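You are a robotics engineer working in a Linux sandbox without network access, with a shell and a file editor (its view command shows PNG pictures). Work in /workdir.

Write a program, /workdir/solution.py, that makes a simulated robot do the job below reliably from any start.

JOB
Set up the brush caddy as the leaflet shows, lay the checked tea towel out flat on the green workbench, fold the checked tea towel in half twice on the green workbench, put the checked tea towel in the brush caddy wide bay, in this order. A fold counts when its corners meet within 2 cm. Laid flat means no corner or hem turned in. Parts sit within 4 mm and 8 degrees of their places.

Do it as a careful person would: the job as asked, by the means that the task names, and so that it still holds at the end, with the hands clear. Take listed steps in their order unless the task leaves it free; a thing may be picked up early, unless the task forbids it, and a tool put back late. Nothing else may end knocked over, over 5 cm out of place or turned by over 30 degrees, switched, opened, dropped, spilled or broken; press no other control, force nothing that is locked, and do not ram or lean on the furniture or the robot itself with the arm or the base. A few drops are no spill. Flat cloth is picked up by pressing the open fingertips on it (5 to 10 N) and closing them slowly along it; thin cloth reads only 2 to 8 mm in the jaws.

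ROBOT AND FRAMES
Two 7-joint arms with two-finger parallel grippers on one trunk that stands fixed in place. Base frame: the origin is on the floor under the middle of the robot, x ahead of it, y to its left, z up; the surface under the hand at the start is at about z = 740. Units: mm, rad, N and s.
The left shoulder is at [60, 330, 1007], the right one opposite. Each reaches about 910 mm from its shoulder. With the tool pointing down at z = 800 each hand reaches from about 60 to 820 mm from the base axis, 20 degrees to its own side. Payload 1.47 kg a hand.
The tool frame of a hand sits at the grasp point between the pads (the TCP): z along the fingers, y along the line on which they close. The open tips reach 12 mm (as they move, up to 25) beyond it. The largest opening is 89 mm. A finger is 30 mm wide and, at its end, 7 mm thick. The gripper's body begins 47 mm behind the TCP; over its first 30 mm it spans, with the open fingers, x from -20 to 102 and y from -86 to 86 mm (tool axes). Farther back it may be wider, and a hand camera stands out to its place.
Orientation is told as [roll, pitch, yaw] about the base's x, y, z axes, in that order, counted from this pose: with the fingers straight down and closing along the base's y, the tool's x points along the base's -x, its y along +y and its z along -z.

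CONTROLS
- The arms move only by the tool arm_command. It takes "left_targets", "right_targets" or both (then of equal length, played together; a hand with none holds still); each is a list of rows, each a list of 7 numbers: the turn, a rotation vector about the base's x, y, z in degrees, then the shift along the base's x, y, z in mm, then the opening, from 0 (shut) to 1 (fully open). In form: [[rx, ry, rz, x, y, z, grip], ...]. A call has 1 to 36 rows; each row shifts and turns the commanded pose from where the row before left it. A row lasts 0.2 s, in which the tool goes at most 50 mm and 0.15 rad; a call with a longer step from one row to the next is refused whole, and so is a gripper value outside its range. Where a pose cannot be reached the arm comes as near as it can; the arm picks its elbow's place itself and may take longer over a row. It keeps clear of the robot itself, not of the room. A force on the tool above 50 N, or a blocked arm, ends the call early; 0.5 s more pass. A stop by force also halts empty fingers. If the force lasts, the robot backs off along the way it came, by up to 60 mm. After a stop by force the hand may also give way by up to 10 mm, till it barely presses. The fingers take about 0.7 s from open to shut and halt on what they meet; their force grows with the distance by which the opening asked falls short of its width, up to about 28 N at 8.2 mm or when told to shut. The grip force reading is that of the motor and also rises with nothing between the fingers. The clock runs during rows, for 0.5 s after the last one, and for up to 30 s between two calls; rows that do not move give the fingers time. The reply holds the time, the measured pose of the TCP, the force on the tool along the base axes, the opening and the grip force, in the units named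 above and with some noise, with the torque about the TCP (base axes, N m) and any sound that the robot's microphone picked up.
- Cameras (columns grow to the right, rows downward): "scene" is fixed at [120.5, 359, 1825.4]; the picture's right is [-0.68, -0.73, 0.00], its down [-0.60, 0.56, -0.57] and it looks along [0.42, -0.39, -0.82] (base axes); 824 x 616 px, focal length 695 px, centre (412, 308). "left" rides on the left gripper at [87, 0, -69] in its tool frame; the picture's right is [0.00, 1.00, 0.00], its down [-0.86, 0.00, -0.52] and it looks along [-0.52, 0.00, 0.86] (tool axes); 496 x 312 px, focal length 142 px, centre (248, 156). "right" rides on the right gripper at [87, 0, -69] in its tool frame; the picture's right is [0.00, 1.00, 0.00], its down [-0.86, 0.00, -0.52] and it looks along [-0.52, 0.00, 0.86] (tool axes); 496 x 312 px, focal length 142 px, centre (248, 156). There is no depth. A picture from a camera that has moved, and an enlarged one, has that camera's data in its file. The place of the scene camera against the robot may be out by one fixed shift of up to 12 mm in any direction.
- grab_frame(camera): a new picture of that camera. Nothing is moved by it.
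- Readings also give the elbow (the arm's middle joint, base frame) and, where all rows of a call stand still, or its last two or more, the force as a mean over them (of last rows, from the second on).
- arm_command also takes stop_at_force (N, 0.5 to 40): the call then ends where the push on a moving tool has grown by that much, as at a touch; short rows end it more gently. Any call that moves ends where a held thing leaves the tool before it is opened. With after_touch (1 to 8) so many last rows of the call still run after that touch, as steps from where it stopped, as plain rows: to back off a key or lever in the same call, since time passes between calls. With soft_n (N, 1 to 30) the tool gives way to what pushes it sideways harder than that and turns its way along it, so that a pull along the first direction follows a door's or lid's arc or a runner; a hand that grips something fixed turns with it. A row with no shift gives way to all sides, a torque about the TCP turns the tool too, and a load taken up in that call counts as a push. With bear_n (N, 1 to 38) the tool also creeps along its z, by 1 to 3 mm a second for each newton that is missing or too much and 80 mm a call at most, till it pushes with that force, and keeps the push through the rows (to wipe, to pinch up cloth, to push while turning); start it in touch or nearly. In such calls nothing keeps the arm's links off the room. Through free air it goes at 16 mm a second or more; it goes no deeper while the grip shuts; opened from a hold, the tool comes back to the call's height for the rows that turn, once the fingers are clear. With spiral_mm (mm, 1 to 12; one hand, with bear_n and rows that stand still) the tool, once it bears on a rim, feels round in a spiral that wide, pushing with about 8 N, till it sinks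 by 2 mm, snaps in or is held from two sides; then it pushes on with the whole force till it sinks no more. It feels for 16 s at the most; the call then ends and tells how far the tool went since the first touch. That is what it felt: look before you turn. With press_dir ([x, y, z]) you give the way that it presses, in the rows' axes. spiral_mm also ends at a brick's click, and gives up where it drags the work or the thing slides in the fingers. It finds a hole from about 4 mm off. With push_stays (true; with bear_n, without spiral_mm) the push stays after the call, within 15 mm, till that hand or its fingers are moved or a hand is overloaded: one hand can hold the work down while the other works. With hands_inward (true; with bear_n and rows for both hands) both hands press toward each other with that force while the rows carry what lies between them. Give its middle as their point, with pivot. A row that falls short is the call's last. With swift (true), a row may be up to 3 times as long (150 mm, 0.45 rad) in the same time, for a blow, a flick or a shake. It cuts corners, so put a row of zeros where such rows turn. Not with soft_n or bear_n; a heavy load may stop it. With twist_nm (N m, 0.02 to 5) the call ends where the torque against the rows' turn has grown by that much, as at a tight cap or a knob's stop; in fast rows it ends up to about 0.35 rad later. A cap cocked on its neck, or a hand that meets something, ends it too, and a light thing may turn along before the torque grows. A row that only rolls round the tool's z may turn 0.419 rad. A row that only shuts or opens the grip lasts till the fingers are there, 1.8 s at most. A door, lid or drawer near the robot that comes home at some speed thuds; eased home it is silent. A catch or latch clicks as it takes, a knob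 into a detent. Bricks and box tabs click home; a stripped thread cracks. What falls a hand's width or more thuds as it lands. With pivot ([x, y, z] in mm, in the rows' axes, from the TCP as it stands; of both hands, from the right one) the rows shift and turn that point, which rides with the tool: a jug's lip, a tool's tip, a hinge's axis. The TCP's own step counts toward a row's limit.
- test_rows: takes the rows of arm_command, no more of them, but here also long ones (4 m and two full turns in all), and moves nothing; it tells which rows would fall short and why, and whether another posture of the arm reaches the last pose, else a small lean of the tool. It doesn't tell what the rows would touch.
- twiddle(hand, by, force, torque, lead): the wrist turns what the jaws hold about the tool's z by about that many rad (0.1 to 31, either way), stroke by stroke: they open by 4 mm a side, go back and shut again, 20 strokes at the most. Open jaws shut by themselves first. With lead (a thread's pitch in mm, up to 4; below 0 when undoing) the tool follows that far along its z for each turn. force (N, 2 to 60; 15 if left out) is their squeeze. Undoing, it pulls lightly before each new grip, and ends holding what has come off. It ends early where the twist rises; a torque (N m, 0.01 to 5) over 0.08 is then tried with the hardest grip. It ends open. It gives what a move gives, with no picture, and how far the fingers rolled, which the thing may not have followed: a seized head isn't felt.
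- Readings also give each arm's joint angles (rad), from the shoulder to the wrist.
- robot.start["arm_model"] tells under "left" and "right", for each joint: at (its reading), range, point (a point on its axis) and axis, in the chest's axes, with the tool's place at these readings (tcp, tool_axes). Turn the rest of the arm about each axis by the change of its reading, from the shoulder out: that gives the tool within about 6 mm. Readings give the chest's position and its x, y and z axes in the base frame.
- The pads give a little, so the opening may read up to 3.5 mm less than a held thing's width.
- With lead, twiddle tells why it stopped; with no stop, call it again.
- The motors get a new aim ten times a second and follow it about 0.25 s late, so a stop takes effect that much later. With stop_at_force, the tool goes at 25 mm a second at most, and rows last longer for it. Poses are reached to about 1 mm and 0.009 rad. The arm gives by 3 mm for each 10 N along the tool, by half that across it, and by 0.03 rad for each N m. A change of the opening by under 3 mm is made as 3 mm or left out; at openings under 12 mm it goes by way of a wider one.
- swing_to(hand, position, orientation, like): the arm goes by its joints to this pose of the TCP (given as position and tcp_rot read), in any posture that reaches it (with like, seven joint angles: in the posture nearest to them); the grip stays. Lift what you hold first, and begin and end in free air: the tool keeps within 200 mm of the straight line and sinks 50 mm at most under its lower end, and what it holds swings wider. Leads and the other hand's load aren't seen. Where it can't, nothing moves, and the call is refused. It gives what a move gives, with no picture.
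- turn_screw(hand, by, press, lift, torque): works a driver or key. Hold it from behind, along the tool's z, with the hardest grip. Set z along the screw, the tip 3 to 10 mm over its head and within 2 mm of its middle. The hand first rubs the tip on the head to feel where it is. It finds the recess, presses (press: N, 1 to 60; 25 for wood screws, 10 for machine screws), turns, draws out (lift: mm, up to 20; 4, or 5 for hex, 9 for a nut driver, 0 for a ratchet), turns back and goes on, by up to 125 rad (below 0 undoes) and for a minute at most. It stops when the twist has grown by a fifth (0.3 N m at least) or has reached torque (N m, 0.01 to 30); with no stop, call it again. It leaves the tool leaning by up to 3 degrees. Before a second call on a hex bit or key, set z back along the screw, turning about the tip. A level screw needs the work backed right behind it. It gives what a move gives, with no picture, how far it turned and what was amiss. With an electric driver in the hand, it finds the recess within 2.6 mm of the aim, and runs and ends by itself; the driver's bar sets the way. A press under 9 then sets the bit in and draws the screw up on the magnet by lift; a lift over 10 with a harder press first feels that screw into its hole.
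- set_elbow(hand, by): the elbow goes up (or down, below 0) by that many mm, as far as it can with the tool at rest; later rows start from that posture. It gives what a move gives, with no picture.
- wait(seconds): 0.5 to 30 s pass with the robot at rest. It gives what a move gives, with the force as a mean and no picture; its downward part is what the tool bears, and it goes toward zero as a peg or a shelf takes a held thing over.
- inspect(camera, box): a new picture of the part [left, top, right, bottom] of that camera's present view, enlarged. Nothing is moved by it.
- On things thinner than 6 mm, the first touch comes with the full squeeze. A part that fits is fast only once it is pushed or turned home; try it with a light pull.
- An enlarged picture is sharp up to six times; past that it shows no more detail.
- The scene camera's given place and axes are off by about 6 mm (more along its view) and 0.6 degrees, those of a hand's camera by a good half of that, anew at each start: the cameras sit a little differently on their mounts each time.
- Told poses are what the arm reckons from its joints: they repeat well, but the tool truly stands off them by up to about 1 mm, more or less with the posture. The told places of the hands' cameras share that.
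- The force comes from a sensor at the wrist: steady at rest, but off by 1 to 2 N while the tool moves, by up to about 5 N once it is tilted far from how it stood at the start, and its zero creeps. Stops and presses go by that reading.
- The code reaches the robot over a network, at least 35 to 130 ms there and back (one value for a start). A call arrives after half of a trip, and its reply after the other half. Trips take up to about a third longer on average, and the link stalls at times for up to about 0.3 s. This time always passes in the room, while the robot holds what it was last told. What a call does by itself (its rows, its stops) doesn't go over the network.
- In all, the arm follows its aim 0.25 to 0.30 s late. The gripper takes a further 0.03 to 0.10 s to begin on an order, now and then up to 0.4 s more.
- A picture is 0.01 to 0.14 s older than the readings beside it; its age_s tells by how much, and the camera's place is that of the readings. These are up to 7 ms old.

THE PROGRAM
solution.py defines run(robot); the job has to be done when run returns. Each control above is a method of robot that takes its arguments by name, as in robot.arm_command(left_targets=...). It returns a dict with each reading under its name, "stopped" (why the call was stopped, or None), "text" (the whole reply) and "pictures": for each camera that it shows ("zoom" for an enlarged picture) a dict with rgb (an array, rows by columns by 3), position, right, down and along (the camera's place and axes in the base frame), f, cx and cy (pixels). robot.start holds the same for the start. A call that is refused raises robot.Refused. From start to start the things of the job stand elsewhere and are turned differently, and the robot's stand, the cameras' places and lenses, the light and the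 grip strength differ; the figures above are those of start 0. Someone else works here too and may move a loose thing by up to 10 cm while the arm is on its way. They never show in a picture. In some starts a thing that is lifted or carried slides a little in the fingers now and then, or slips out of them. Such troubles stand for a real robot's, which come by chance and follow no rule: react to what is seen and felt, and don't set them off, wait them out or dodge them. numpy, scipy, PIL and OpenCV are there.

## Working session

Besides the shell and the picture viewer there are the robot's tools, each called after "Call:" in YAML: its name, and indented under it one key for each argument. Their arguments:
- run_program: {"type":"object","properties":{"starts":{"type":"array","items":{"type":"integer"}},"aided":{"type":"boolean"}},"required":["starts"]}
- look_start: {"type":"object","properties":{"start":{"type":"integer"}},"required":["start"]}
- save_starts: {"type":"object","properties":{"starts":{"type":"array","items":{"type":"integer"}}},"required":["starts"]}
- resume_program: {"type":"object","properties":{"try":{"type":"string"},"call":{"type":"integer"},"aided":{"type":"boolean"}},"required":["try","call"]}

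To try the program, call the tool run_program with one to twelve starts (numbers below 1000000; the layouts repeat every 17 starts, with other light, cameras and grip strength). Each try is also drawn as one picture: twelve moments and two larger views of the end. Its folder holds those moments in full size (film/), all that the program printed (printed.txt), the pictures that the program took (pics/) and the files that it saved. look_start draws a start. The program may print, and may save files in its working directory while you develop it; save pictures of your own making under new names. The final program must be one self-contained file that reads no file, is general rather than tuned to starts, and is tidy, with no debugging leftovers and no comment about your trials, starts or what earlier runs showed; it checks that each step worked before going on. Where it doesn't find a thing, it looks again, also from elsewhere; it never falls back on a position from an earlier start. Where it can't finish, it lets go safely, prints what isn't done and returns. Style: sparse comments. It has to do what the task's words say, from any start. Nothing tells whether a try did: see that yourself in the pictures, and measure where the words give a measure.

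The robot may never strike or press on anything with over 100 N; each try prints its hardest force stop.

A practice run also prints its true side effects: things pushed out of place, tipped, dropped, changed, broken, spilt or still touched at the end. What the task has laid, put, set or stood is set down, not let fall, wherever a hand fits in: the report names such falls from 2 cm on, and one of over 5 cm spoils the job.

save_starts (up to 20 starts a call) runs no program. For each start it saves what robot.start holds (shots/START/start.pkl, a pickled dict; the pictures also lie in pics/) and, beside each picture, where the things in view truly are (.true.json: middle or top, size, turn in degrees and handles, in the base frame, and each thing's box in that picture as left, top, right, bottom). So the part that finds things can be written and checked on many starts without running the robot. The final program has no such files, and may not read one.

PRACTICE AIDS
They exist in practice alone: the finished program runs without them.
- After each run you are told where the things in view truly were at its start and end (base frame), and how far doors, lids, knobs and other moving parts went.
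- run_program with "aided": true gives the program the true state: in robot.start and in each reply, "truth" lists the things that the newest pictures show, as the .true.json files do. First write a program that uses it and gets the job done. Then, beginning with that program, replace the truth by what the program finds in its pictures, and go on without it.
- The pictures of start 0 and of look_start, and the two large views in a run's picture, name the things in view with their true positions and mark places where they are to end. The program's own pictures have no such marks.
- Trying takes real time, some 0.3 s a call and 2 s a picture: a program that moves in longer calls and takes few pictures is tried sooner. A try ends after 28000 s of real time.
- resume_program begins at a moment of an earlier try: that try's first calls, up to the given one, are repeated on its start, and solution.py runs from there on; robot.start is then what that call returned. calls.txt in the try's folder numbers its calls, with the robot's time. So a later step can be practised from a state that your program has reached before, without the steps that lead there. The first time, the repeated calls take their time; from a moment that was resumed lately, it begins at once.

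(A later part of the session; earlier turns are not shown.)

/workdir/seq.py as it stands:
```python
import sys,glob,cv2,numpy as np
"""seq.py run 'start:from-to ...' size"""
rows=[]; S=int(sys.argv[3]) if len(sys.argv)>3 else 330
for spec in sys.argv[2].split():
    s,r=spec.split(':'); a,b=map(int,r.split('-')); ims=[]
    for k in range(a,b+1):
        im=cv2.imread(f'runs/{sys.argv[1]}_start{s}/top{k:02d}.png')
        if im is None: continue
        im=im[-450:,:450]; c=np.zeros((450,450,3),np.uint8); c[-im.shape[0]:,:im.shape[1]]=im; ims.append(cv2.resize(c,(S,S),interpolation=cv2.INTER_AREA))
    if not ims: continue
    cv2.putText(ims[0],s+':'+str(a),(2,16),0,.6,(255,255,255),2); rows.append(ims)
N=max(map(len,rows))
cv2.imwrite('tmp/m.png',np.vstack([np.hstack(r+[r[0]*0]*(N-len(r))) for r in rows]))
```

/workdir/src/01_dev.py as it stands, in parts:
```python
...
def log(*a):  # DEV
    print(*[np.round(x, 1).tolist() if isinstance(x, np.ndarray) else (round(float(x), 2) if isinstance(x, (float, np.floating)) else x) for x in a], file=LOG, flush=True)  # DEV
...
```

Call:
run_program:
  starts: [1,2,4,5,7,8,9,10,11,12,13,16]
  aided: true

```text
start 1: the program ran to its end; ended at 1100 s after 659 calls; force stops 0; side effects: none; picture: runs/087_start1/film.png
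truly, at the start (base frame, mm): brush caddy middle [334.0, -55.0, 760.0], turned -93.0 degrees; caddy handle middle [581.0, -160.0, 791.0], turned -90.0 degrees; red tube middle [493.0, -33.0, 783.0], turned -90.0 degrees; red stencil brush middle [547.0, -83.0, 811.0], turned -90.0 degrees; paste stick middle [503.0, -136.0, 787.0], turned -90.0 degrees; yellow tube middle [493.0, -83.0, 783.0], turned -90.0 degrees; yellow stencil brush middle [547.0, 17.0, 811.0], turned -90.0 degrees; paste stick middle [547.0, -209.0, 787.0], turned -32.0 degrees; blue tube middle [627.0, 70.0, 754.0], turned -51.0 degrees; blue stencil brush middle [547.0, -33.0, 811.0], turned -90.0 degrees; paste stick middle [527.0, -301.0, 752.0], turned -179.0 degrees; checked tea towel middle [369.0, -456.0, 766.0], its own corners [[366.0, -346.0, 741.0], [330.0, -458.0, 742.0], [370.0, -567.0, 741.0], [374.0, -387.0, 781.0]], 18% lying open; green workbench top [598.0, -348.0, 740.0], turned -90.0 degrees; brush caddy wide bay top [337.0, 0.0, 748.0], turned -93.0 degrees; small yellow t-shirt middle [469.0, 387.0, 772.0], its own corners (two of the hem, then the upper outer ends) [[378.0, 357.0, 746.0], [465.0, 349.0, 742.0], [543.0, 316.0, 743.0], [437.0, 482.0, 741.0]], the middle of its top edge [558.0, 433.0, 747.0], 23% lying open; brush board middle [533.0, -108.0, 758.0], turned -90.0 degrees
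truly, at the end (base frame, mm): brush caddy middle [333.0, -56.0, 760.0], turned -93.0 degrees; caddy handle middle [331.0, -103.0, 793.0], turned 177.0 degrees; red tube middle [389.0, -136.0, 785.0], turned 44.0 degrees; red stencil brush middle [388.0, -136.0, 827.0], turned -75.0 degrees; paste stick middle [267.0, -177.0, 789.0], turned -120.0 degrees; yellow tube middle [329.0, -133.0, 785.0], turned -15.0 degrees; yellow stencil brush middle [329.0, -134.0, 827.0], turned -122.0 degrees; paste stick middle [388.0, -185.0, 789.0], turned -107.0 degrees; blue tube middle [269.0, -129.0, 785.0], turned -147.0 degrees; blue stencil brush middle [268.0, -129.0, 827.0], turned -105.0 degrees; paste stick middle [328.0, -182.0, 789.0], turned 3.0 degrees; checked tea towel middle [319.0, 2.0, 754.0], its own corners [[238.0, -51.0, 749.0], [262.0, -73.0, 767.0], [243.0, -70.0, 756.0], [238.0, -59.0, 755.0]], 25% lying open; green workbench top [598.0, -348.0, 740.0], turned -90.0 degrees; brush caddy wide bay top [336.0, -2.0, 748.0], turned -93.0 degrees; small yellow t-shirt middle [469.0, 387.0, 772.0], its own corners (two of the hem, then the upper outer ends) [[378.0, 357.0, 746.0], [465.0, 349.0, 742.0], [543.0, 316.0, 743.0], [437.0, 482.0, 741.0]], the middle of its top edge [558.0, 433.0, 747.0], 23% lying open; brush board middle [534.0, -109.0, 758.0], turned -90.0 degrees
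LEFT []

start 2: the program ran to its end; ended at 1033 s after 685 calls; force stops 0; side effects: none; picture: runs/087_start2/film.png
truly, at the start (base frame, mm): brush caddy middle [332.0, -84.0, 760.0], turned -94.0 degrees; caddy handle middle [583.0, -126.0, 791.0], turned -88.0 degrees; red tube middle [491.0, -3.0, 783.0], turned -88.0 degrees; red stencil brush middle [546.0, -51.0, 811.0], turned -88.0 degrees; paste stick middle [515.0, -102.0, 787.0], turned -134.0 degrees; yellow tube middle [492.0, -53.0, 783.0], turned -88.0 degrees; yellow stencil brush middle [543.0, 49.0, 811.0], turned -88.0 degrees; paste stick middle [506.0, -157.0, 787.0], turned -88.0 degrees; blue tube middle [647.0, 35.0, 754.0], turned -89.0 degrees; blue stencil brush middle [545.0, -1.0, 811.0], turned -88.0 degrees; paste stick middle [473.0, -315.0, 781.0], turned -117.0 degrees; checked tea towel middle [397.0, -476.0, 761.0], its own corners [[375.0, -360.0, 741.0], [356.0, -478.0, 741.0], [386.0, -593.0, 741.0], [409.0, -405.0, 761.0]], 20% lying open; green workbench top [598.0, -348.0, 740.0], turned -90.0 degrees; brush caddy wide bay top [336.0, -29.0, 748.0], turned -94.0 degrees; caddy leaflet middle [734.0, -432.0, 873.0], turned -86.0 degrees; brush board middle [533.0, -76.0, 758.0], turned -88.0 degrees
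truly, at the end (base frame, mm): brush caddy middle [333.0, 23.0, 760.0], turned -94.0 degrees; caddy handle middle [331.0, -23.0, 793.0], turned 176.0 degrees; red tube middle [388.0, -57.0, 785.0], turned 48.0 degrees; red stencil brush middle [388.0, -58.0, 827.0], turned -88.0 degrees; paste stick middle [265.0, -97.0, 789.0], turned -152.0 degrees; yellow tube middle [328.0, -53.0, 785.0], turned -5.0 degrees; yellow stencil brush middle [328.0, -54.0, 827.0], turned -118.0 degrees; paste stick middle [325.0, -102.0, 789.0], turned -118.0 degrees; blue tube middle [268.0, -49.0, 785.0], turned -87.0 degrees; blue stencil brush middle [269.0, -48.0, 827.0], turned -103.0 degrees; paste stick middle [385.0, -108.0, 789.0], turned 168.0 degrees; checked tea towel middle [389.0, -421.0, 746.0], its own corners [[329.0, -239.0, 741.0], [550.0, -353.0, 741.0], [418.0, -628.0, 741.0], [240.0, -467.0, 741.0]], 65% lying open; green workbench top [598.0, -348.0, 740.0], turned -90.0 degrees; brush caddy wide bay top [337.0, 78.0, 748.0], turned -94.0 degrees; brush board middle [533.0, -38.0, 758.0], turned -88.0 degrees
LEFT []
FAILED Failed('the towel does not lie flat')

start 4: the program ran to its end; ended at 1022 s after 677 calls; force stops 0; side effects: none; picture: runs/087_start4/film.png
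truly, at the start (base frame, mm): brush caddy middle [385.0, -44.0, 760.0], turned -87.0 degrees; caddy handle middle [638.0, -50.0, 791.0], turned -91.0 degrees; red tube middle [553.0, 78.0, 783.0], turned -91.0 degrees; red stencil brush middle [606.0, 27.0, 811.0], turned -91.0 degrees; paste stick middle [567.0, -82.0, 787.0], turned 87.0 degrees; yellow tube middle [552.0, 28.0, 783.0], turned -91.0 degrees; yellow stencil brush middle [608.0, 127.0, 811.0], turned -91.0 degrees; paste stick middle [598.0, -132.0, 787.0], turned -86.0 degrees; blue tube middle [652.0, 114.0, 783.0], turned -35.0 degrees; blue stencil brush middle [607.0, 77.0, 811.0], turned -91.0 degrees; paste stick middle [546.0, -270.0, 781.0], turned -51.0 degrees; checked tea towel middle [530.0, -431.0, 764.0], its own corners [[520.0, -322.0, 741.0], [489.0, -436.0, 741.0], [532.0, -534.0, 741.0], [507.0, -369.0, 771.0]], 16% lying open; green workbench top [648.0, -248.0, 740.0], turned -90.0 degrees; brush caddy wide bay top [383.0, 11.0, 748.0], turned -87.0 degrees; brush board middle [592.0, 3.0, 758.0], turned -91.0 degrees; small yellow t-shirt middle [519.0, 487.0, 772.0], its own corners (two of the hem, then the upper outer ends) [[428.0, 457.0, 746.0], [515.0, 449.0, 742.0], [593.0, 416.0, 743.0], [487.0, 582.0, 741.0]], the middle of its top edge [608.0, 533.0, 747.0], 23% lying open
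truly, at the end (base frame, mm): brush caddy middle [386.0, 19.0, 760.0], turned -87.0 degrees; caddy handle middle [388.0, -27.0, 793.0], turned -178.0 degrees; red tube middle [449.0, -54.0, 785.0], turned 43.0 degrees; red stencil brush middle [448.0, -55.0, 827.0], turned -76.0 degrees; paste stick middle [332.0, -109.0, 789.0], turned 57.0 degrees; yellow tube middle [389.0, -57.0, 785.0], turned -16.0 degrees; yellow stencil brush middle [389.0, -57.0, 827.0], turned -136.0 degrees; paste stick middle [451.0, -103.0, 789.0], turned -161.0 degrees; blue tube middle [330.0, -60.0, 785.0], turned -96.0 degrees; blue stencil brush middle [329.0, -60.0, 827.0], turned -136.0 degrees; paste stick middle [392.0, -105.0, 789.0], turned -126.0 degrees; checked tea towel middle [402.0, -424.0, 745.0], its own corners [[408.0, -240.0, 741.0], [584.0, -382.0, 745.0], [399.0, -635.0, 742.0], [246.0, -463.0, 749.0]], 72% lying open; green workbench top [648.0, -248.0, 740.0], turned -90.0 degrees; brush caddy wide bay top [383.0, 74.0, 748.0], turned -87.0 degrees; brush board middle [592.0, 3.0, 758.0], turned -91.0 degrees
LEFT []
FAILED Failed('the towel does not lie flat')

start 5: the program ran to its end; ended at 1138 s after 709 calls; force stops 0; side effects: none; picture: runs/087_start5/film.png
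truly, at the start (base frame, mm): brush caddy middle [374.0, -221.0, 760.0], turned -86.0 degrees; caddy handle middle [631.0, -273.0, 791.0], turned -89.0 degrees; red tube middle [646.0, -4.0, 754.0], turned 152.0 degrees; red stencil brush middle [596.0, -197.0, 811.0], turned -89.0 degrees; paste stick middle [552.0, -250.0, 787.0], turned -89.0 degrees; yellow tube middle [542.0, -197.0, 783.0], turned -89.0 degrees; yellow stencil brush middle [595.0, -97.0, 811.0], turned -89.0 degrees; paste stick middle [598.0, -298.0, 787.0], turned 150.0 degrees; blue tube middle [541.0, -97.0, 783.0], turned -89.0 degrees; blue stencil brush middle [595.0, -147.0, 811.0], turned -89.0 degrees; paste stick middle [576.0, -416.0, 781.0], turned 14.0 degrees; checked tea towel middle [465.0, -587.0, 763.0], its own corners [[423.0, -468.0, 741.0], [415.0, -575.0, 741.0], [473.0, -690.0, 741.0], [453.0, -535.0, 774.0]], 19% lying open; green workbench top [648.0, -448.0, 740.0], turned -90.0 degrees; brush caddy wide bay top [371.0, -167.0, 748.0], turned -86.0 degrees; brush board middle [582.0, -222.0, 758.0], turned -89.0 degrees; caddy leaflet middle [825.0, -377.0, 873.0], turned -98.0 degrees
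truly, at the end (base frame, mm): brush caddy middle [372.0, -223.0, 760.0], turned -86.0 degrees; caddy handle middle [376.0, -269.0, 793.0], turned -177.0 degrees; red tube middle [437.0, -295.0, 785.0], turned -10.0 degrees; red stencil brush middle [434.0, -295.0, 827.0], turned -104.0 degrees; paste stick middle [318.0, -350.0, 789.0], turned -164.0 degrees; yellow tube middle [376.0, -298.0, 785.0], turned 120.0 degrees; yellow stencil brush middle [377.0, -298.0, 827.0], turned -119.0 degrees; paste stick middle [441.0, -345.0, 789.0], turned 90.0 degrees; blue tube middle [316.0, -302.0, 785.0], turned 137.0 degrees; blue stencil brush middle [315.0, -302.0, 827.0], turned -104.0 degrees; paste stick middle [380.0, -347.0, 789.0], turned -46.0 degrees; checked tea towel middle [344.0, -181.0, 764.0], its own corners [[249.0, -195.0, 761.0], [298.0, -79.0, 764.0], [277.0, -266.0, 795.0], [297.0, -217.0, 749.0]], 25% lying open; green workbench top [648.0, -448.0, 740.0], turned -90.0 degrees; brush caddy wide bay top [369.0, -168.0, 748.0], turned -86.0 degrees; brush board middle [578.0, -220.0, 758.0], turned -89.0 degrees; small yellow t-shirt middle [519.0, 287.0, 772.0], its own corners (two of the hem, then the upper outer ends) [[428.0, 257.0, 746.0], [515.0, 248.0, 742.0], [594.0, 216.0, 743.0], [487.0, 382.0, 741.0]], the middle of its top edge [608.0, 333.0, 747.0], 23% lying open
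LEFT []
Looking again: the towel is out of reach.

start 7: the program ran to its end; ended at 1056 s after 644 calls; force stops 0; side effects: none; picture: runs/087_start7/film.png
truly, at the start (base frame, mm): brush caddy middle [371.0, -101.0, 761.0], turned -92.0 degrees; caddy handle middle [633.0, -92.0, 791.0], turned -88.0 degrees; red tube middle [637.0, 95.0, 783.0], turned -5.0 degrees; red stencil brush middle [596.0, -16.0, 811.0], turned -88.0 degrees; paste stick middle [529.0, -88.0, 787.0], turned -86.0 degrees; yellow tube middle [542.0, -18.0, 783.0], turned -88.0 degrees; yellow stencil brush middle [592.0, 84.0, 811.0], turned -88.0 degrees; paste stick middle [597.0, -88.0, 787.0], turned 92.0 degrees; blue tube middle [538.0, 82.0, 783.0], turned -88.0 degrees; blue stencil brush middle [594.0, 34.0, 811.0], turned -88.0 degrees; paste stick middle [543.0, -276.0, 781.0], turned 168.0 degrees; checked tea towel middle [437.0, -359.0, 763.0], its own corners [[466.0, -254.0, 740.0], [408.0, -361.0, 741.0], [436.0, -459.0, 741.0], [380.0, -380.0, 753.0]], 16% lying open; green workbench top [648.0, -298.0, 740.0], turned -90.0 degrees; brush caddy wide bay top [373.0, -46.0, 749.0], turned -92.0 degrees; small yellow t-shirt middle [519.0, 437.0, 772.0], its own corners (two of the hem, then the upper outer ends) [[428.0, 407.0, 746.0], [515.0, 398.0, 742.0], [594.0, 366.0, 743.0], [487.0, 532.0, 741.0]], the middle of its top edge [608.0, 483.0, 747.0], 23% lying open; brush board middle [583.0, -41.0, 758.0], turned -88.0 degrees
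truly, at the end (base frame, mm): brush caddy middle [373.0, -100.0, 760.0], turned -91.0 degrees; caddy handle middle [371.0, -146.0, 793.0], turned 179.0 degrees; red tube middle [432.0, -177.0, 785.0], turned -48.0 degrees; red stencil brush middle [432.0, -176.0, 827.0], turned -101.0 degrees; paste stick middle [310.0, -224.0, 789.0], turned -115.0 degrees; yellow tube middle [372.0, -175.0, 785.0], turned 32.0 degrees; yellow stencil brush middle [372.0, -175.0, 827.0], turned -117.0 degrees; paste stick middle [430.0, -227.0, 789.0], turned 19.0 degrees; blue tube middle [312.0, -175.0, 785.0], turned 33.0 degrees; blue stencil brush middle [311.0, -174.0, 827.0], turned -132.0 degrees; paste stick middle [371.0, -226.0, 789.0], turned 94.0 degrees; checked tea towel middle [365.0, -44.0, 757.0], its own corners [[294.0, -113.0, 749.0], [289.0, -95.0, 755.0], [288.0, -110.0, 749.0], [288.0, -92.0, 750.0]], 22% lying open; green workbench top [648.0, -298.0, 740.0], turned -90.0 degrees; brush caddy wide bay top [374.0, -45.0, 748.0], turned -91.0 degrees; small yellow t-shirt middle [519.0, 437.0, 772.0], its own corners (two of the hem, then the upper outer ends) [[428.0, 407.0, 746.0], [515.0, 398.0, 742.0], [594.0, 366.0, 743.0], [487.0, 532.0, 741.0]], the middle of its top edge [608.0, 483.0, 747.0], 23% lying open; brush board middle [583.0, -41.0, 758.0], turned -88.0 degrees
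LEFT []

start 8: the program ran to its end; ended at 1212 s after 746 calls; force stops 0; side effects: none; picture: runs/087_start8/film.png
truly, at the start (base frame, mm): brush caddy middle [382.0, -82.0, 760.0], turned -86.0 degrees; caddy handle middle [631.0, -110.0, 791.0], turned -90.0 degrees; red tube middle [543.0, 17.0, 783.0], turned -90.0 degrees; red stencil brush middle [597.0, -33.0, 811.0], turned -90.0 degrees; paste stick middle [589.0, -85.0, 787.0], turned 156.0 degrees; yellow tube middle [543.0, -33.0, 783.0], turned -90.0 degrees; yellow stencil brush middle [597.0, 67.0, 811.0], turned -90.0 degrees; paste stick middle [553.0, -138.0, 787.0], turned -90.0 degrees; blue tube middle [703.0, 74.0, 754.0], turned -96.0 degrees; blue stencil brush middle [597.0, 17.0, 811.0], turned -90.0 degrees; paste stick middle [567.0, -261.0, 781.0], turned 5.0 degrees; checked tea towel middle [468.0, -439.0, 761.0], its own corners [[432.0, -319.0, 741.0], [421.0, -436.0, 741.0], [453.0, -550.0, 741.0], [480.0, -382.0, 742.0]], 20% lying open; green workbench top [648.0, -298.0, 740.0], turned -90.0 degrees; brush caddy wide bay top [379.0, -27.0, 748.0], turned -86.0 degrees; small yellow t-shirt middle [519.0, 437.0, 772.0], its own corners (two of the hem, then the upper outer ends) [[428.0, 407.0, 746.0], [515.0, 399.0, 742.0], [593.0, 366.0, 743.0], [487.0, 532.0, 741.0]], the middle of its top edge [608.0, 483.0, 747.0], 23% lying open; brush board middle [583.0, -58.0, 758.0], turned -90.0 degrees
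truly, at the end (base frame, mm): brush caddy middle [382.0, 21.0, 760.0], turned -86.0 degrees; caddy handle middle [386.0, -25.0, 793.0], turned -176.0 degrees; red tube middle [447.0, -51.0, 785.0], turned 138.0 degrees; red stencil brush middle [447.0, -51.0, 827.0], turned -74.0 degrees; paste stick middle [331.0, -109.0, 789.0], turned 82.0 degrees; yellow tube middle [388.0, -56.0, 785.0], turned -12.0 degrees; yellow stencil brush middle [387.0, -54.0, 827.0], turned -121.0 degrees; paste stick middle [451.0, -98.0, 789.0], turned -160.0 degrees; blue tube middle [328.0, -59.0, 785.0], turned -144.0 degrees; blue stencil brush middle [328.0, -62.0, 827.0], turned -105.0 degrees; paste stick middle [392.0, -104.0, 789.0], turned -85.0 degrees; checked tea towel middle [474.0, -368.0, 744.0], its own corners [[593.0, -521.0, 741.0], [349.0, -530.0, 742.0], [328.0, -217.0, 742.0], [593.0, -218.0, 741.0]], 85% lying open; green workbench top [648.0, -298.0, 740.0], turned -90.0 degrees; brush caddy wide bay top [378.0, 76.0, 748.0], turned -86.0 degrees; brush board middle [581.0, -40.0, 758.0], turned -90.0 degrees
Looking again: the handle does not go in.
LEFT []
FAILED Failed('the towel does not lie flat')

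start 9: the program ran to its end; ended at 1083 s after 661 calls; force stops 0; side effects: none; picture: runs/087_start9/film.png
truly, at the start (base frame, mm): brush caddy middle [355.0, -79.0, 760.0], turned -90.0 degrees; caddy handle middle [583.0, -126.0, 791.0], turned -91.0 degrees; red tube middle [497.0, 2.0, 783.0], turned -91.0 degrees; red stencil brush middle [550.0, -49.0, 811.0], turned -91.0 degrees; paste stick middle [544.0, -93.0, 787.0], turned -36.0 degrees; yellow tube middle [659.0, 51.0, 754.0], turned 97.0 degrees; yellow stencil brush middle [552.0, 51.0, 811.0], turned -91.0 degrees; paste stick middle [516.0, -152.0, 787.0], turned -177.0 degrees; blue tube middle [498.0, 52.0, 783.0], turned -91.0 degrees; blue stencil brush middle [551.0, 1.0, 811.0], turned -91.0 degrees; paste stick middle [513.0, -305.0, 781.0], turned 42.0 degrees; checked tea towel middle [446.0, -494.0, 761.0], its own corners [[427.0, -380.0, 741.0], [399.0, -489.0, 741.0], [426.0, -610.0, 741.0], [469.0, -442.0, 744.0]], 21% lying open; green workbench top [598.0, -348.0, 740.0], turned -90.0 degrees; brush caddy wide bay top [354.0, -24.0, 748.0], turned -90.0 degrees; brush board middle [536.0, -74.0, 758.0], turned -91.0 degrees; small yellow t-shirt middle [469.0, 387.0, 772.0], its own corners (two of the hem, then the upper outer ends) [[378.0, 357.0, 746.0], [465.0, 349.0, 742.0], [543.0, 316.0, 743.0], [437.0, 482.0, 741.0]], the middle of its top edge [558.0, 433.0, 747.0], 23% lying open
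truly, at the end (base frame, mm): brush caddy middle [354.0, 15.0, 760.0], turned -90.0 degrees; caddy handle middle [354.0, -31.0, 793.0], turned -180.0 degrees; red tube middle [415.0, -61.0, 785.0], turned 44.0 degrees; red stencil brush middle [415.0, -60.0, 827.0], turned -76.0 degrees; paste stick middle [294.0, -112.0, 789.0], turned -111.0 degrees; yellow tube middle [354.0, -61.0, 785.0], turned 155.0 degrees; yellow stencil brush middle [354.0, -62.0, 827.0], turned -120.0 degrees; paste stick middle [414.0, -109.0, 789.0], turned 108.0 degrees; blue tube middle [294.0, -61.0, 785.0], turned 178.0 degrees; blue stencil brush middle [295.0, -62.0, 827.0], turned -106.0 degrees; paste stick middle [354.0, -111.0, 789.0], turned -33.0 degrees; checked tea towel middle [447.0, -371.0, 745.0], its own corners [[450.0, -174.0, 741.0], [605.0, -367.0, 741.0], [453.0, -589.0, 741.0], [292.0, -352.0, 752.0]], 66% lying open; green workbench top [598.0, -348.0, 740.0], turned -90.0 degrees; brush caddy wide bay top [354.0, 70.0, 748.0], turned -90.0 degrees; brush board middle [536.0, -41.0, 758.0], turned -91.0 degrees
LEFT []
FAILED Failed('the towel does not lie flat')

start 10: the program ran to its end; ended at 2233 s after 1649 calls; force stops 1, the hardest at 56 N; side effects: none; picture: runs/087_start10/film.png
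truly, at the start (base frame, mm): brush caddy middle [330.0, -152.0, 760.0], turned -88.0 degrees; caddy handle middle [581.0, -210.0, 791.0], turned -90.0 degrees; red tube middle [540.0, -183.0, 783.0], turned -33.0 degrees; red stencil brush middle [547.0, -133.0, 811.0], turned -90.0 degrees; paste stick middle [586.0, -17.0, 787.0], turned 156.0 degrees; yellow tube middle [652.0, -35.0, 754.0], turned 95.0 degrees; yellow stencil brush middle [547.0, -33.0, 811.0], turned -90.0 degrees; paste stick middle [503.0, -238.0, 787.0], turned -90.0 degrees; blue tube middle [493.0, -33.0, 783.0], turned -90.0 degrees; blue stencil brush middle [547.0, -83.0, 811.0], turned -90.0 degrees; paste stick middle [517.0, -416.0, 781.0], turned 28.0 degrees; checked tea towel middle [475.0, -541.0, 763.0], its own corners [[434.0, -424.0, 741.0], [423.0, -546.0, 741.0], [454.0, -649.0, 743.0], [475.0, -495.0, 777.0]], 21% lying open; green workbench top [598.0, -398.0, 740.0], turned -90.0 degrees; brush caddy wide bay top [327.0, -97.0, 748.0], turned -88.0 degrees; brush board middle [533.0, -158.0, 758.0], turned -90.0 degrees; small yellow t-shirt middle [469.0, 337.0, 772.0], its own corners (two of the hem, then the upper outer ends) [[378.0, 307.0, 746.0], [465.0, 299.0, 742.0], [543.0, 266.0, 743.0], [437.0, 432.0, 741.0]], the middle of its top edge [558.0, 383.0, 747.0], 23% lying open
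truly, at the end (base frame, mm): brush caddy middle [320.0, 16.0, 760.0], turned -90.0 degrees; caddy handle middle [320.0, -30.0, 793.0], turned -180.0 degrees; red tube middle [371.0, -63.0, 788.0], turned 140.0 degrees; red stencil brush middle [357.0, -65.0, 824.0], turned -84.0 degrees; paste stick middle [261.0, -110.0, 789.0], turned 109.0 degrees; yellow tube middle [295.0, 14.0, 765.0], turned -113.0 degrees; yellow stencil brush middle [277.0, 21.0, 768.0], turned 88.0 degrees; paste stick middle [381.0, -109.0, 789.0], turned -164.0 degrees; blue tube middle [260.0, -61.0, 785.0], turned 25.0 degrees; blue stencil brush middle [260.0, -61.0, 827.0], turned -122.0 degrees; paste stick middle [320.0, -110.0, 789.0], turned -34.0 degrees; checked tea towel middle [499.0, -424.0, 747.0], its own corners [[514.0, -230.0, 741.0], [587.0, -481.0, 741.0], [335.0, -566.0, 750.0], [562.0, -520.0, 742.0]], 43% lying open; green workbench top [598.0, -398.0, 740.0], turned -90.0 degrees; brush caddy wide bay top [320.0, 71.0, 748.0], turned -90.0 degrees; brush board middle [532.0, -36.0, 758.0], turned -87.0 degrees; small yellow t-shirt middle [469.0, 337.0, 772.0], its own corners (two of the hem, then the upper outer ends) [[378.0, 307.0, 746.0], [465.0, 299.0, 742.0], [543.0, 266.0, 743.0], [437.0, 432.0, 741.0]], the middle of its top edge [558.0, 383.0, 747.0], 23% lying open
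Looking again: the handle does not go in.
Looking again: the handle does not go in.
Looking again: the handle does not go in.
Looking again: the handle does not go in.
Looking again: the handle does not go in.
Looking again: the handle does not go in.
Looking again: the handle does not go in.
Looking again: the handle does not go in.
Looking again: no yellow tube is in sight and in reach.
LEFT ['yellow tube', 'red tube', 'yellow brush']
FAILED Failed('the towel does not lie flat')

start 11: the program ran to its end; ended at 1129 s after 639 calls; force stops 0; side effects: none; picture: runs/087_start11/film.png
truly, at the start (base frame, mm): brush caddy middle [396.0, -109.0, 760.0], turned -88.0 degrees; caddy handle middle [634.0, -102.0, 791.0], turned -89.0 degrees; red tube middle [544.0, 23.0, 783.0], turned -89.0 degrees; red stencil brush middle [599.0, -26.0, 811.0], turned -89.0 degrees; paste stick middle [687.0, 77.0, 752.0], turned -89.0 degrees; yellow tube middle [598.0, -85.0, 783.0], turned -102.0 degrees; yellow stencil brush middle [598.0, 74.0, 811.0], turned -89.0 degrees; paste stick middle [565.0, -179.0, 787.0], turned 67.0 degrees; blue tube middle [638.0, 23.0, 783.0], turned 175.0 degrees; blue stencil brush middle [598.0, 24.0, 811.0], turned -89.0 degrees; paste stick middle [574.0, -300.0, 781.0], turned 4.0 degrees; checked tea towel middle [485.0, -482.0, 761.0], its own corners [[488.0, -373.0, 741.0], [442.0, -456.0, 741.0], [450.0, -579.0, 742.0], [487.0, -431.0, 774.0]], 20% lying open; green workbench top [648.0, -298.0, 740.0], turned -90.0 degrees; brush caddy wide bay top [393.0, -54.0, 748.0], turned -88.0 degrees; brush board middle [586.0, -51.0, 758.0], turned -89.0 degrees; small yellow t-shirt middle [519.0, 437.0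, 772.0], its own corners (two of the hem, then the upper outer ends) [[428.0, 407.0, 746.0], [515.0, 399.0, 742.0], [593.0, 366.0, 743.0], [487.0, 532.0, 741.0]], the middle of its top edge [608.0, 483.0, 747.0], 23% lying open
truly, at the end (base frame, mm): brush caddy middle [395.0, 19.0, 760.0], turned -88.0 degrees; caddy handle middle [398.0, -26.0, 793.0], turned -178.0 degrees; red tube middle [459.0, -54.0, 785.0], turned 122.0 degrees; red stencil brush middle [460.0, -54.0, 827.0], turned -89.0 degrees; paste stick middle [460.0, -104.0, 789.0], turned 107.0 degrees; yellow tube middle [399.0, -57.0, 785.0], turned -164.0 degrees; yellow stencil brush middle [399.0, -57.0, 827.0], turned -119.0 degrees; paste stick middle [401.0, -107.0, 789.0], turned -23.0 degrees; blue tube middle [339.0, -60.0, 785.0], turned 84.0 degrees; blue stencil brush middle [338.0, -60.0, 827.0], turned -104.0 degrees; paste stick middle [340.0, -110.0, 789.0], turned -72.0 degrees; checked tea towel middle [405.0, -435.0, 747.0], its own corners [[401.0, -238.0, 741.0], [379.0, -396.0, 741.0], [382.0, -639.0, 743.0], [500.0, -536.0, 748.0]], 45% lying open; green workbench top [648.0, -298.0, 740.0], turned -90.0 degrees; brush caddy wide bay top [393.0, 74.0, 748.0], turned -88.0 degrees; brush board middle [585.0, -39.0, 758.0], turned -89.0 degrees
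LEFT []
FAILED Failed('the towel does not lie flat')

start 12: the program ran to its end; ended at 1028 s after 655 calls; force stops 0; side effects: none; picture: runs/087_start12/film.png
truly, at the start (base frame, mm): brush caddy middle [326.0, 20.0, 760.0], turned -90.0 degrees; caddy handle middle [574.0, -73.0, 791.0], turned -89.0 degrees; red tube middle [522.0, -38.0, 783.0], turned 165.0 degrees; red stencil brush middle [539.0, 3.0, 811.0], turned -89.0 degrees; paste stick middle [516.0, -97.0, 787.0], turned 75.0 degrees; yellow tube middle [577.0, 118.0, 783.0], turned 94.0 degrees; yellow stencil brush middle [538.0, 103.0, 811.0], turned -89.0 degrees; paste stick middle [539.0, -162.0, 787.0], turned 27.0 degrees; blue tube middle [514.0, 183.0, 754.0], turned 177.0 degrees; blue stencil brush middle [538.0, 53.0, 811.0], turned -89.0 degrees; paste stick middle [450.0, -208.0, 781.0], turned -74.0 degrees; checked tea towel middle [430.0, -387.0, 764.0], its own corners [[405.0, -275.0, 741.0], [386.0, -383.0, 741.0], [425.0, -487.0, 741.0], [416.0, -331.0, 779.0]], 18% lying open; green workbench top [598.0, -248.0, 740.0], turned -90.0 degrees; brush caddy wide bay top [326.0, 75.0, 748.0], turned -90.0 degrees; small yellow t-shirt middle [469.0, 487.0, 772.0], its own corners (two of the hem, then the upper outer ends) [[378.0, 457.0, 746.0], [465.0, 448.0, 742.0], [544.0, 416.0, 743.0], [437.0, 582.0, 741.0]], the middle of its top edge [558.0, 533.0, 747.0], 23% lying open; brush board middle [525.0, -22.0, 758.0], turned -89.0 degrees
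truly, at the end (base frame, mm): brush caddy middle [326.0, 20.0, 760.0], turned -90.0 degrees; caddy handle middle [325.0, -26.0, 793.0], turned 180.0 degrees; red tube middle [386.0, -56.0, 785.0], turned -135.0 degrees; red stencil brush middle [386.0, -57.0, 827.0], turned -104.0 degrees; paste stick middle [265.0, -106.0, 789.0], turned 45.0 degrees; yellow tube middle [326.0, -57.0, 785.0], turned 49.0 degrees; yellow stencil brush middle [326.0, -57.0, 827.0], turned -120.0 degrees; paste stick middle [386.0, -106.0, 789.0], turned -63.0 degrees; blue tube middle [265.0, -57.0, 785.0], turned 139.0 degrees; blue stencil brush middle [264.0, -56.0, 827.0], turned -104.0 degrees; paste stick middle [327.0, -105.0, 789.0], turned -89.0 degrees; checked tea towel middle [416.0, -383.0, 752.0], its own corners [[379.0, -365.0, 741.0], [342.0, -361.0, 742.0], [321.0, -455.0, 747.0], [454.0, -464.0, 741.0]], 34% lying open; green workbench top [598.0, -248.0, 740.0], turned -90.0 degrees; brush caddy wide bay top [326.0, 75.0, 748.0], turned -90.0 degrees; brush board middle [525.0, -22.0, 758.0], turned -89.0 degrees
LEFT []
Looking again: the towel slipped out.
FAILED Failed('the towel does not lie flat')

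start 13: the program ran to its end; ended at 1059 s after 632 calls; force stops 0; side effects: none; picture: runs/087_start13/film.png
truly, at the start (base frame, mm): brush caddy middle [430.0, -126.0, 760.0], turned 87.0 degrees; caddy handle middle [681.0, -160.0, 791.0], turned -90.0 degrees; red tube middle [593.0, -33.0, 783.0], turned -90.0 degrees; red stencil brush middle [647.0, -83.0, 811.0], turned -90.0 degrees; paste stick middle [576.0, -111.0, 787.0], turned -172.0 degrees; yellow tube middle [647.0, -231.0, 783.0], turned -91.0 degrees; yellow stencil brush middle [647.0, 17.0, 811.0], turned -90.0 degrees; paste stick middle [581.0, -224.0, 787.0], turned 119.0 degrees; blue tube middle [593.0, 17.0, 783.0], turned -90.0 degrees; blue stencil brush middle [647.0, -33.0, 811.0], turned -90.0 degrees; paste stick middle [603.0, -383.0, 781.0], turned 27.0 degrees; checked tea towel middle [566.0, -444.0, 762.0], its own corners [[559.0, -327.0, 741.0], [524.0, -436.0, 741.0], [550.0, -545.0, 741.0], [552.0, -392.0, 774.0]], 18% lying open; green workbench top [698.0, -348.0, 740.0], turned -90.0 degrees; brush caddy wide bay top [427.0, -181.0, 748.0], turned 87.0 degrees; brush board middle [633.0, -108.0, 758.0], turned -90.0 degrees; small yellow t-shirt middle [569.0, 387.0, 772.0], its own corners (two of the hem, then the upper outer ends) [[478.0, 357.0, 746.0], [565.0, 349.0, 742.0], [643.0, 316.0, 743.0], [537.0, 482.0, 741.0]], the middle of its top edge [658.0, 433.0, 747.0], 23% lying open
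truly, at the end (base frame, mm): brush caddy middle [430.0, 20.0, 760.0], turned 87.0 degrees; caddy handle middle [433.0, 66.0, 793.0], turned 177.0 degrees; red tube middle [375.0, 99.0, 785.0], turned 44.0 degrees; red stencil brush middle [374.0, 99.0, 827.0], turned -59.0 degrees; paste stick middle [376.0, 147.0, 789.0], turned -127.0 degrees; yellow tube middle [434.0, 96.0, 785.0], turned -62.0 degrees; yellow stencil brush middle [434.0, 96.0, 827.0], turned -105.0 degrees; paste stick middle [497.0, 142.0, 789.0], turned 164.0 degrees; blue tube middle [494.0, 93.0, 785.0], turned 179.0 degrees; blue stencil brush middle [494.0, 93.0, 827.0], turned -75.0 degrees; paste stick middle [436.0, 144.0, 789.0], turned 102.0 degrees; checked tea towel middle [568.0, -396.0, 746.0], its own corners [[657.0, -240.0, 741.0], [459.0, -236.0, 741.0], [434.0, -551.0, 741.0], [639.0, -543.0, 741.0]], 73% lying open; green workbench top [698.0, -348.0, 740.0], turned -90.0 degrees; brush caddy wide bay top [428.0, -35.0, 748.0], turned 87.0 degrees; brush board middle [630.0, -40.0, 758.0], turned -90.0 degrees
LEFT []
Looking again: the towel is out of reach.
FAILED Failed('the towel does not lie flat')

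start 16: the program ran to its end; ended at 1202 s after 750 calls; force stops 0; side effects: none; picture: runs/087_start16/film.png
truly, at the start (base frame, mm): brush caddy middle [341.0, -121.0, 760.0], turned -89.0 degrees; caddy handle middle [581.0, -144.0, 791.0], turned -92.0 degrees; red tube middle [652.0, 26.0, 754.0], turned 89.0 degrees; red stencil brush middle [549.0, -66.0, 811.0], turned -92.0 degrees; paste stick middle [520.0, -127.0, 787.0], turned 13.0 degrees; yellow tube middle [495.0, -64.0, 783.0], turned -92.0 degrees; yellow stencil brush middle [552.0, 34.0, 811.0], turned -92.0 degrees; paste stick middle [541.0, -177.0, 787.0], turned -28.0 degrees; blue tube middle [498.0, 36.0, 783.0], turned -92.0 degrees; blue stencil brush middle [551.0, -16.0, 811.0], turned -92.0 degrees; paste stick middle [514.0, -299.0, 781.0], turned -174.0 degrees; checked tea towel middle [431.0, -452.0, 764.0], its own corners [[402.0, -338.0, 741.0], [380.0, -446.0, 741.0], [416.0, -550.0, 741.0], [407.0, -407.0, 778.0]], 19% lying open; green workbench top [598.0, -348.0, 740.0], turned -90.0 degrees; brush caddy wide bay top [340.0, -66.0, 748.0], turned -89.0 degrees; small yellow t-shirt middle [469.0, 387.0, 772.0], its own corners (two of the hem, then the upper outer ends) [[378.0, 357.0, 746.0], [465.0, 349.0, 742.0], [543.0, 316.0, 743.0], [437.0, 482.0, 741.0]], the middle of its top edge [558.0, 433.0, 747.0], 23% lying open; brush board middle [534.0, -90.0, 758.0], turned -92.0 degrees
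truly, at the end (base frame, mm): brush caddy middle [342.0, 21.0, 760.0], turned -88.0 degrees; caddy handle middle [344.0, -24.0, 793.0], turned -178.0 degrees; red tube middle [404.0, -52.0, 785.0], turned -29.0 degrees; red stencil brush middle [409.0, -52.0, 827.0], turned -91.0 degrees; paste stick middle [286.0, -105.0, 789.0], turned -14.0 degrees; yellow tube middle [345.0, -54.0, 785.0], turned 28.0 degrees; yellow stencil brush middle [345.0, -54.0, 827.0], turned -120.0 degrees; paste stick middle [405.0, -100.0, 789.0], turned -101.0 degrees; blue tube middle [284.0, -57.0, 785.0], turned 29.0 degrees; blue stencil brush middle [280.0, -57.0, 827.0], turned -136.0 degrees; paste stick middle [346.0, -103.0, 789.0], turned 115.0 degrees; checked tea towel middle [497.0, -396.0, 747.0], its own corners [[559.0, -244.0, 741.0], [601.0, -519.0, 741.0], [332.0, -519.0, 743.0], [402.0, -387.0, 745.0]], 59% lying open; green workbench top [598.0, -348.0, 740.0], turned -90.0 degrees; brush caddy wide bay top [340.0, 76.0, 748.0], turned -88.0 degrees; brush board middle [534.0, -40.0, 758.0], turned -91.0 degrees
LEFT []
FAILED Failed('the towel does not lie flat')
```

```bash
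cd /workdir; cat > hist.py <<'EOF'
import sys,glob,re
for d in sorted(glob.glob('runs/'+sys.argv[1]+'_*'),key=lambda d:int(d.split('start')[1])):
    out=[];n=0
    for l in open(d+'/log.txt'):
        w=l.split()
        if not w: continue
        if w[0]=='TOWEL': pass
        if w[0]=='MARK': out.append(w[1])
        elif w[0]=='FOUR': out.append('%s/%.1f'%(w[1],max(map(float,re.findall(r'[-\d.]+',l[l.index('['):l.index(']')])))))
        elif w[0]=='SAY': out.append('\n     '+' '.join(w[1:]).replace(', ',',')+'\n   ' if w[1].startswith(('fold','spin','stow')) else '')
        elif w[0]=='TROUBLE': out.append('!'+' '.join(w[1:]))
        elif w[0]=='SPAN': out.append('s%d'%float(w[1]))
        elif w[0]=='CENTRE': out.append(l.strip())
    print(d.split('start')[1]+':',re.sub(r'\n   \s*(fold1|spin|fold2|restore|stow)?[^\n\[]*\n','\n',' '.join(out)) if 0 else ' '.join(out))
EOF
python3 hist.py 087
```

```text
1: CENTRE yellow brush [-2.7, 1.4, 0.0] 0.18/4.9 draw 0.21/4.1 tri s401 open s227 0.75/4.3 far 0.76/3.8 turn 0.76/3.8 turn 0.73/3.8 rehang s235 0.86/1.6 far 0.91/1.9 near 0.97/1.7 far 0.99/0.7  fold1 s272 
     fold1 303 163 0.51 [295,299,7,15,294,297] [8,18,5,1]
    spin 
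     spin 305 161 0.52 [294,299,7,13,294,298] [8,17,6,1]
    fold2 
     fold2 167 165 0.27 [65,81,77,21,20,9] [1,15,6,1]
    restore  stow 
     stowed 0.25 [37,21,10,22,30,12] [9,27,16,15]
   
2: 0.2/3.8 draw 0.25/3.8 tri s388 open s216 0.66/6.7 turn 0.7/8.3 turn 0.71/8.2 turn 0.71/8.3 draw 0.73/8.1 turn 0.73/8.4 turn 0.73/8.7 turn 0.73/8.7 draw 0.73/6.9 turn 0.73/8.3 turn 0.73/8.7 turn 0.73/8.5 draw 0.65/4.4 turn 0.65/5.8 turn 0.65/5.9 turn 0.65/5.8 draw 0.64/4.2 turn 0.64/4.9 turn 0.64/5.0
4: 0.17/3.8 draw 0.19/3.9 draw 0.25/3.8 tri s395 open s234 0.73/5.6 turn 0.77/3.8 draw 0.78/3.8 turn 0.76/3.9 turn 0.76/3.8 turn 0.76/3.8 draw 0.79/5.4 turn 0.76/4.4 turn 0.76/3.8 turn 0.75/3.8 draw 0.74/4.9 turn 0.74/4.3 turn 0.73/3.8 turn 0.73/3.8 draw 0.73/4.5 turn 0.72/3.8 draw 0.73/4.1 turn 0.71/3.8 draw 0.71/5.2
5: CENTRE yellow brush [-2.0, -1.2, 0.0] 0.19/5.6 draw 0.26/3.8 draw 0.4/3.8 tri s412 open s265 0.88/3.8 far 0.9/3.8 near 0.99/1.4 far !the towel is out of reach 0.99/1.3 turn 0.91/2.4 turn 0.85/2.8 turn 0.79/3.6 draw 0.77/3.9 turn 0.77/4.1 rehang s254 0.78/3.8 far 0.84/2.1 near 0.99/0.4  fold1 s288 
     fold1 321 150 0.51 [5,321,318,317,314,7] [1,3,7,1]
    spin 
     spin 323 150 0.51 [4,322,319,318,315,8] [1,2,8,1]
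    fold2 
     fold2 321 190 0.47 [150,298,303,312,318,9] [2,1,21,14]
    restore  stow 
     stowed 0.25 [126,84,54,191,139,70] [21,24,55,9]
   
7: CENTRE red brush [-4.9, 0.6, 0.0] 0.18/4.6 draw 0.26/6.8 tri s352 open s207 0.76/3.8 far 0.88/4.1 near 0.94/3.8 turn 0.93/3.8 turn 0.84/3.8 rehang s233 0.88/1.5 far 0.92/3.8 near 0.95/2.7 far 0.97/0.7 near 0.99/0.6  fold1 s263 
     fold1 299 161 0.51 [296,299,4,7,293,296] [3,8,2,1]
    spin 
     spin 299 159 0.52 [295,299,3,7,293,297] [3,8,2,1]
    fold2 
     fold2 163 152 0.26 [11,5,4,9,11,5] [1,11,3,2]
    restore  stow 
     stowed 0.22 [20,7,22,16,6,18] [9,15,9,10]
   
8: !the handle does not go in CENTRE blue brush [-0.9, 3.4, 0.0] 0.21/8.8 draw 0.24/6.2 tri s335 open s252 0.88/3.8 far 0.91/1.1 near 1.0/0.7  fold1 s289 
     fold1 320 152 0.52 [3,317,317,315,315,3] [1,3,8,6]
    spin 
     spin 321 151 0.51 [5,317,316,315,314,2] [1,3,8,6]
    fold2 
     fold2 320 190 0.45 [148,281,279,308,307,5] [5,2,22,24]
    0.45/3.8 pull 0.29/6.1 tri s263 0.76/3.8 far 0.77/3.8 turn 0.78/3.8 turn 0.75/4.3 turn 0.74/4.1 draw 0.69/4.7 turn 0.69/3.7 rehang s235 0.87/1.7
9: CENTRE blue brush [0.5, -2.4, 0.0] 0.21/3.8 draw 0.28/3.8 draw 0.4/3.9 tri s412 open s258 0.43/3.8 draw 0.44/6.1 tri s342 open s212 0.53/7.7 draw 0.54/8.1 tri s395 open s228 0.53/9.8 draw 0.53/9.4 tri s393 open s232 0.64/9.3 turn 0.65/4.3 turn 0.66/4.8
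10: !the handle does not go in !the handle does not go in !the handle does not go in !the handle does not go in !the handle does not go in !the handle does not go in !the handle does not go in !the handle does not go in !no yellow tube is in sight and in reach 0.22/8.9 draw 0.32/4.7 draw 0.44/7.0 tri s406 open s263 0.88/1.5 far 0.93/1.7 near 0.99/0.7  fold1 s289 
     fold1 321 150 0.51 [60,324,316,319,322,60] [2,1,2,4]
    spin 
     spin 324 148 0.5 [63,326,316,318,318,53] [1,1,1,10]
    fold2 
     fold2 324 79 0.25 [20,310,306,311,308,32] [15,4,3,6]
    0.25/3.8 pull 0.42/4.4 tri s399 open s254 0.42/4.5 draw 0.45/5.1 tri s385 open s235 0.41/4.4 draw 0.42/5.5
11: 0.21/9.1 draw 0.22/5.5 draw 0.38/14.8 tri s409 open s255 0.83/1.9 far 0.9/1.3 near 1.0/0.7  fold1 s285 
     fold1 322 152 0.52 [4,322,316,318,312,7] [1,2,5,1]
    spin 
     spin 323 150 0.51 [6,322,317,317,311,6] [1,2,5,1]
    fold2 
     fold2 330 91 0.27 [5,319,312,314,307,13] [11,12,21,21]
    0.27/3.8 pull 0.22/5.7 tri s278 0.21/3.8 draw 0.23/3.8 tri s283 0.25/5.1 draw 0.25/4.1 draw 0.46/3.8
12: CENTRE yellow brush [-1.6, 3.2, 0.0] CENTRE red brush [-1.9, 1.2, 0.0] 0.19/4.7 draw 0.31/3.8 tri s385 open s254 0.82/3.8 far 0.93/1.5 near 0.98/0.7  fold1 s267 
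     fold1 320 150 0.51 [10,321,317,314,310,4] [1,1,2,1]
    spin 
     spin 320 150 0.51 [10,321,317,314,310,4] [1,1,2,1]
    fold2 
     fold2 168 154 0.27 [11,11,4,6,8,8] [7,7,3,6]
    0.26/1.4 pull 0.34/5.5 draw 0.35/5.5 draw 0.4/3.8 draw 0.4/5.6 tri s267 0.41/3.8 draw 0.39/7.5 tri s299 !the towel slipped out 0.21/5.3 draw 0.29/6.1 draw 0.34/8.9
13: CENTRE red brush [-1.3, -2.4, 0.0] 0.19/4.8 draw 0.22/5.3 draw 0.33/3.8 tri s379 open s256 0.69/3.8 turn 0.67/1.8 turn 0.7/3.0 rehang s263 0.79/3.1 far 0.8/4.3 turn 0.71/3.8 turn 0.77/1.6 rehang s256 0.8/2.4 far !the towel is out of reach 0.8/2.4 turn 0.76/3.8 draw 0.74/3.8 turn 0.72/3.5 rehang s267 0.74/2.4
16: CENTRE blue brush [1.9, -1.8, 0.0] CENTRE red brush [-3.3, -0.7, 0.0] 0.19/3.8 draw 0.22/4.0 tri s310 open s215 0.64/5.0 draw 0.64/4.5 tri s330 open s223 0.64/6.2 draw 0.63/5.1 tri s347 open s232 0.64/7.4 draw 0.64/7.1 tri s341 open s234 0.62/5.3 draw 0.59/6.1 draw 0.68/5.6 tri s406 open s234 0.6/7.0
```

```bash
cd /workdir && python3 seq.py 087 "2:3-9 4:5-11 5:7-13 8:5-11 13:5-11" 270; grep -E "^(HEM|RUB)" runs/087_start2/log.txt | head -8; awk '/^MARK spin/{f=1} /^MARK fold2/{f=0} f' runs/087_start8/log.txt | cut -c1-200
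```

```text
RUB left [14, 12, 12, 9, 9, 6, 3, 0, 0, 0, 0, 0, 0, 0, 0, 0]
RUB right [0, 0, 0, 0, 0, 0, 0, 0, 0, 0, 0, 0, 0, 0, 0, 0]
HEM [296.1, -497.9] 0.41 [568.1, -505.1] 0.25 91.52
RUB left [21, 18, 14, 14, 12, 12, 8, 6, 3, 0, 0, 0, 0, 0, 0, 0, 0, 0, 0, 0, 0, 0, 0]
RUB right [0, 0, 0, 0, 0, 0, 0, 0, 0, 0, 0, 0, 0, 0, 0, 0, 0, 0, 0, 0, 0, 0, 0]
HEM [364.2, -559.5] 0.31 [615.2, -401.3] 0.12 57.76
RUB left [3, 0, 0, 0, 0, 0, 0, 0, 0, 0, 0, 0, 0, 0, 0, 0, 0, 0, 0, 0, 0, 0, 0]
RUB right [0, 0, 0, 0, 0, 0, 0, 0, 0, 0, 0, 0, 0, 0, 0, 0, 0, 0, 0, 0, 0, 0, 0]
MARK spin
CARRY 850.0 73.38
   . 777.5 rt1255 l 10 [429.2, -317.5, 867.9] y90 l9 j3 0.4 F [0.5, 0.3, -0.2] g 0.0 19.8  
   . 779.1 rt1257 l 1 [426.8, -316.6, 864.5] y90 l9 j3 0.4 F [0.4, -0.1, -0.4] g 0.0 19.8  
   . 780.1 rt1258 l 2 [427.9, -317.8, 792.6] y90 l6 j3 0.3 F [0.5, 0.0, 0.6] g 0.0 19.5  
   . 782.1 rt1261 l 2 [427.9, -317.1, 767.1] y90 l6 j3 0.3 F [0.4, 0.1, 0.4] g 0.0 19.8 {'stop_at_force': 2.5} stopped in row 2 (left hand): the force on the tool changed by as much as was asked; the 
RUB left [6, 6, 3, 0, 0, 0, 0, 0, 0, 0, 0, 0, 0, 0, 0, 0, 0, 0, 0, 0, 3, 3, 6]
CARRY 850.0 100.0
   . 784.0 rt1268 r 6 [323.1, -502.6, 866.1] y-180 l0 j3 0.3 F [0.5, 0.3, 0.0] g 0.0 22.1  
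   . 784.8 rt1270 r 1 [322.7, -502.6, 866.2] y180 l0 j3 0.3 F [0.2, 0.2, 0.0] g 0.0 22.9  
   . 785.9 rt1274 r 2 [322.5, -502.5, 791.6] y180 l0 j3 0.3 F [0.6, 0.3, -0.1] g 0.0 22.6  
   . 787.8 rt1279 r 2 [322.3, -503.1, 767.4] y180 l0 j3 0.3 F [0.1, 0.4, 2.0] g 0.0 22.8 {'stop_at_force': 2.5} stopped in row 2 (right hand): the force on the tool changed by as much as was asked; th
RUB right [0, 0, 0, 0, 0, 0, 0, 0, 0, 0, 0, 0, 0, 0, 0, 0, 0, 0, 0, 0, 0, 0, 0]
   . 789.2 rt1284 l 24 [421.5, -310.0, 766.4] y99 l2 j3 0.3 F [1.7, -0.6, 4.0] g 0.0 19.8 {'bear_n': 4, 'press_dir': [0, 0, -1]} left hand out of reach, approached as far as the arm can: row 4 (row 4:
   . 789.2 rt1284 r 24 [353.0, -511.1, 767.0] y-168 l0 j3 0.3 F [-0.9, 0.8, 3.5] g 0.0 22.0 {'bear_n': 4, 'press_dir': [0, 0, -1]} left hand out of reach, approached as far as the arm can: row 4 (row 
   . 790.4 rt1288 l 3 [418.7, -308.3, 861.6] y99 l5 j3 0.1 F [0.8, -0.1, -0.2] g 0.0 19.4  
   . 790.4 rt1288 r 3 [353.4, -511.0, 865.6] y-168 l0 j3 0.3 F [0.6, 0.2, 0.1] g 0.0 22.8  
   . 792.4 rt1291 l 3 [412.5, -296.9, 989.1] y99 l11 j3 0.1 F [0.6, -0.2, 0.2] g 0.0 20.2  
   . 795.5 rt1294 l 8 [400.3, 38.7, 1061.4] y110 l0 j3 0.0 F [0.5, 0.1, -0.2] g 0.0 20.0  
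   . 796.2 rt1295 r 1 [352.5, -510.8, 890.6] y-168 l0 j3 0.3 F [0.3, 0.5, 0.6] g 0.0 22.6  
   . 797.9 rt1296 r 5 [366.1, -444.4, 1102.3] y180 l13 j3 0.2 F [0.0, 1.4, 0.4] g 88.8 0.1  
TOWEL [[288, -263, 741], [285, -266, 743], [344, -575, 748], [345, -574, 746]] 0.51 749.0 [5.0, 315.0, 2.0, 316.0]
SAY spin 321 151 0.51 [5, 317, 316, 315, 314, 2] [1, 3, 8, 6]
```

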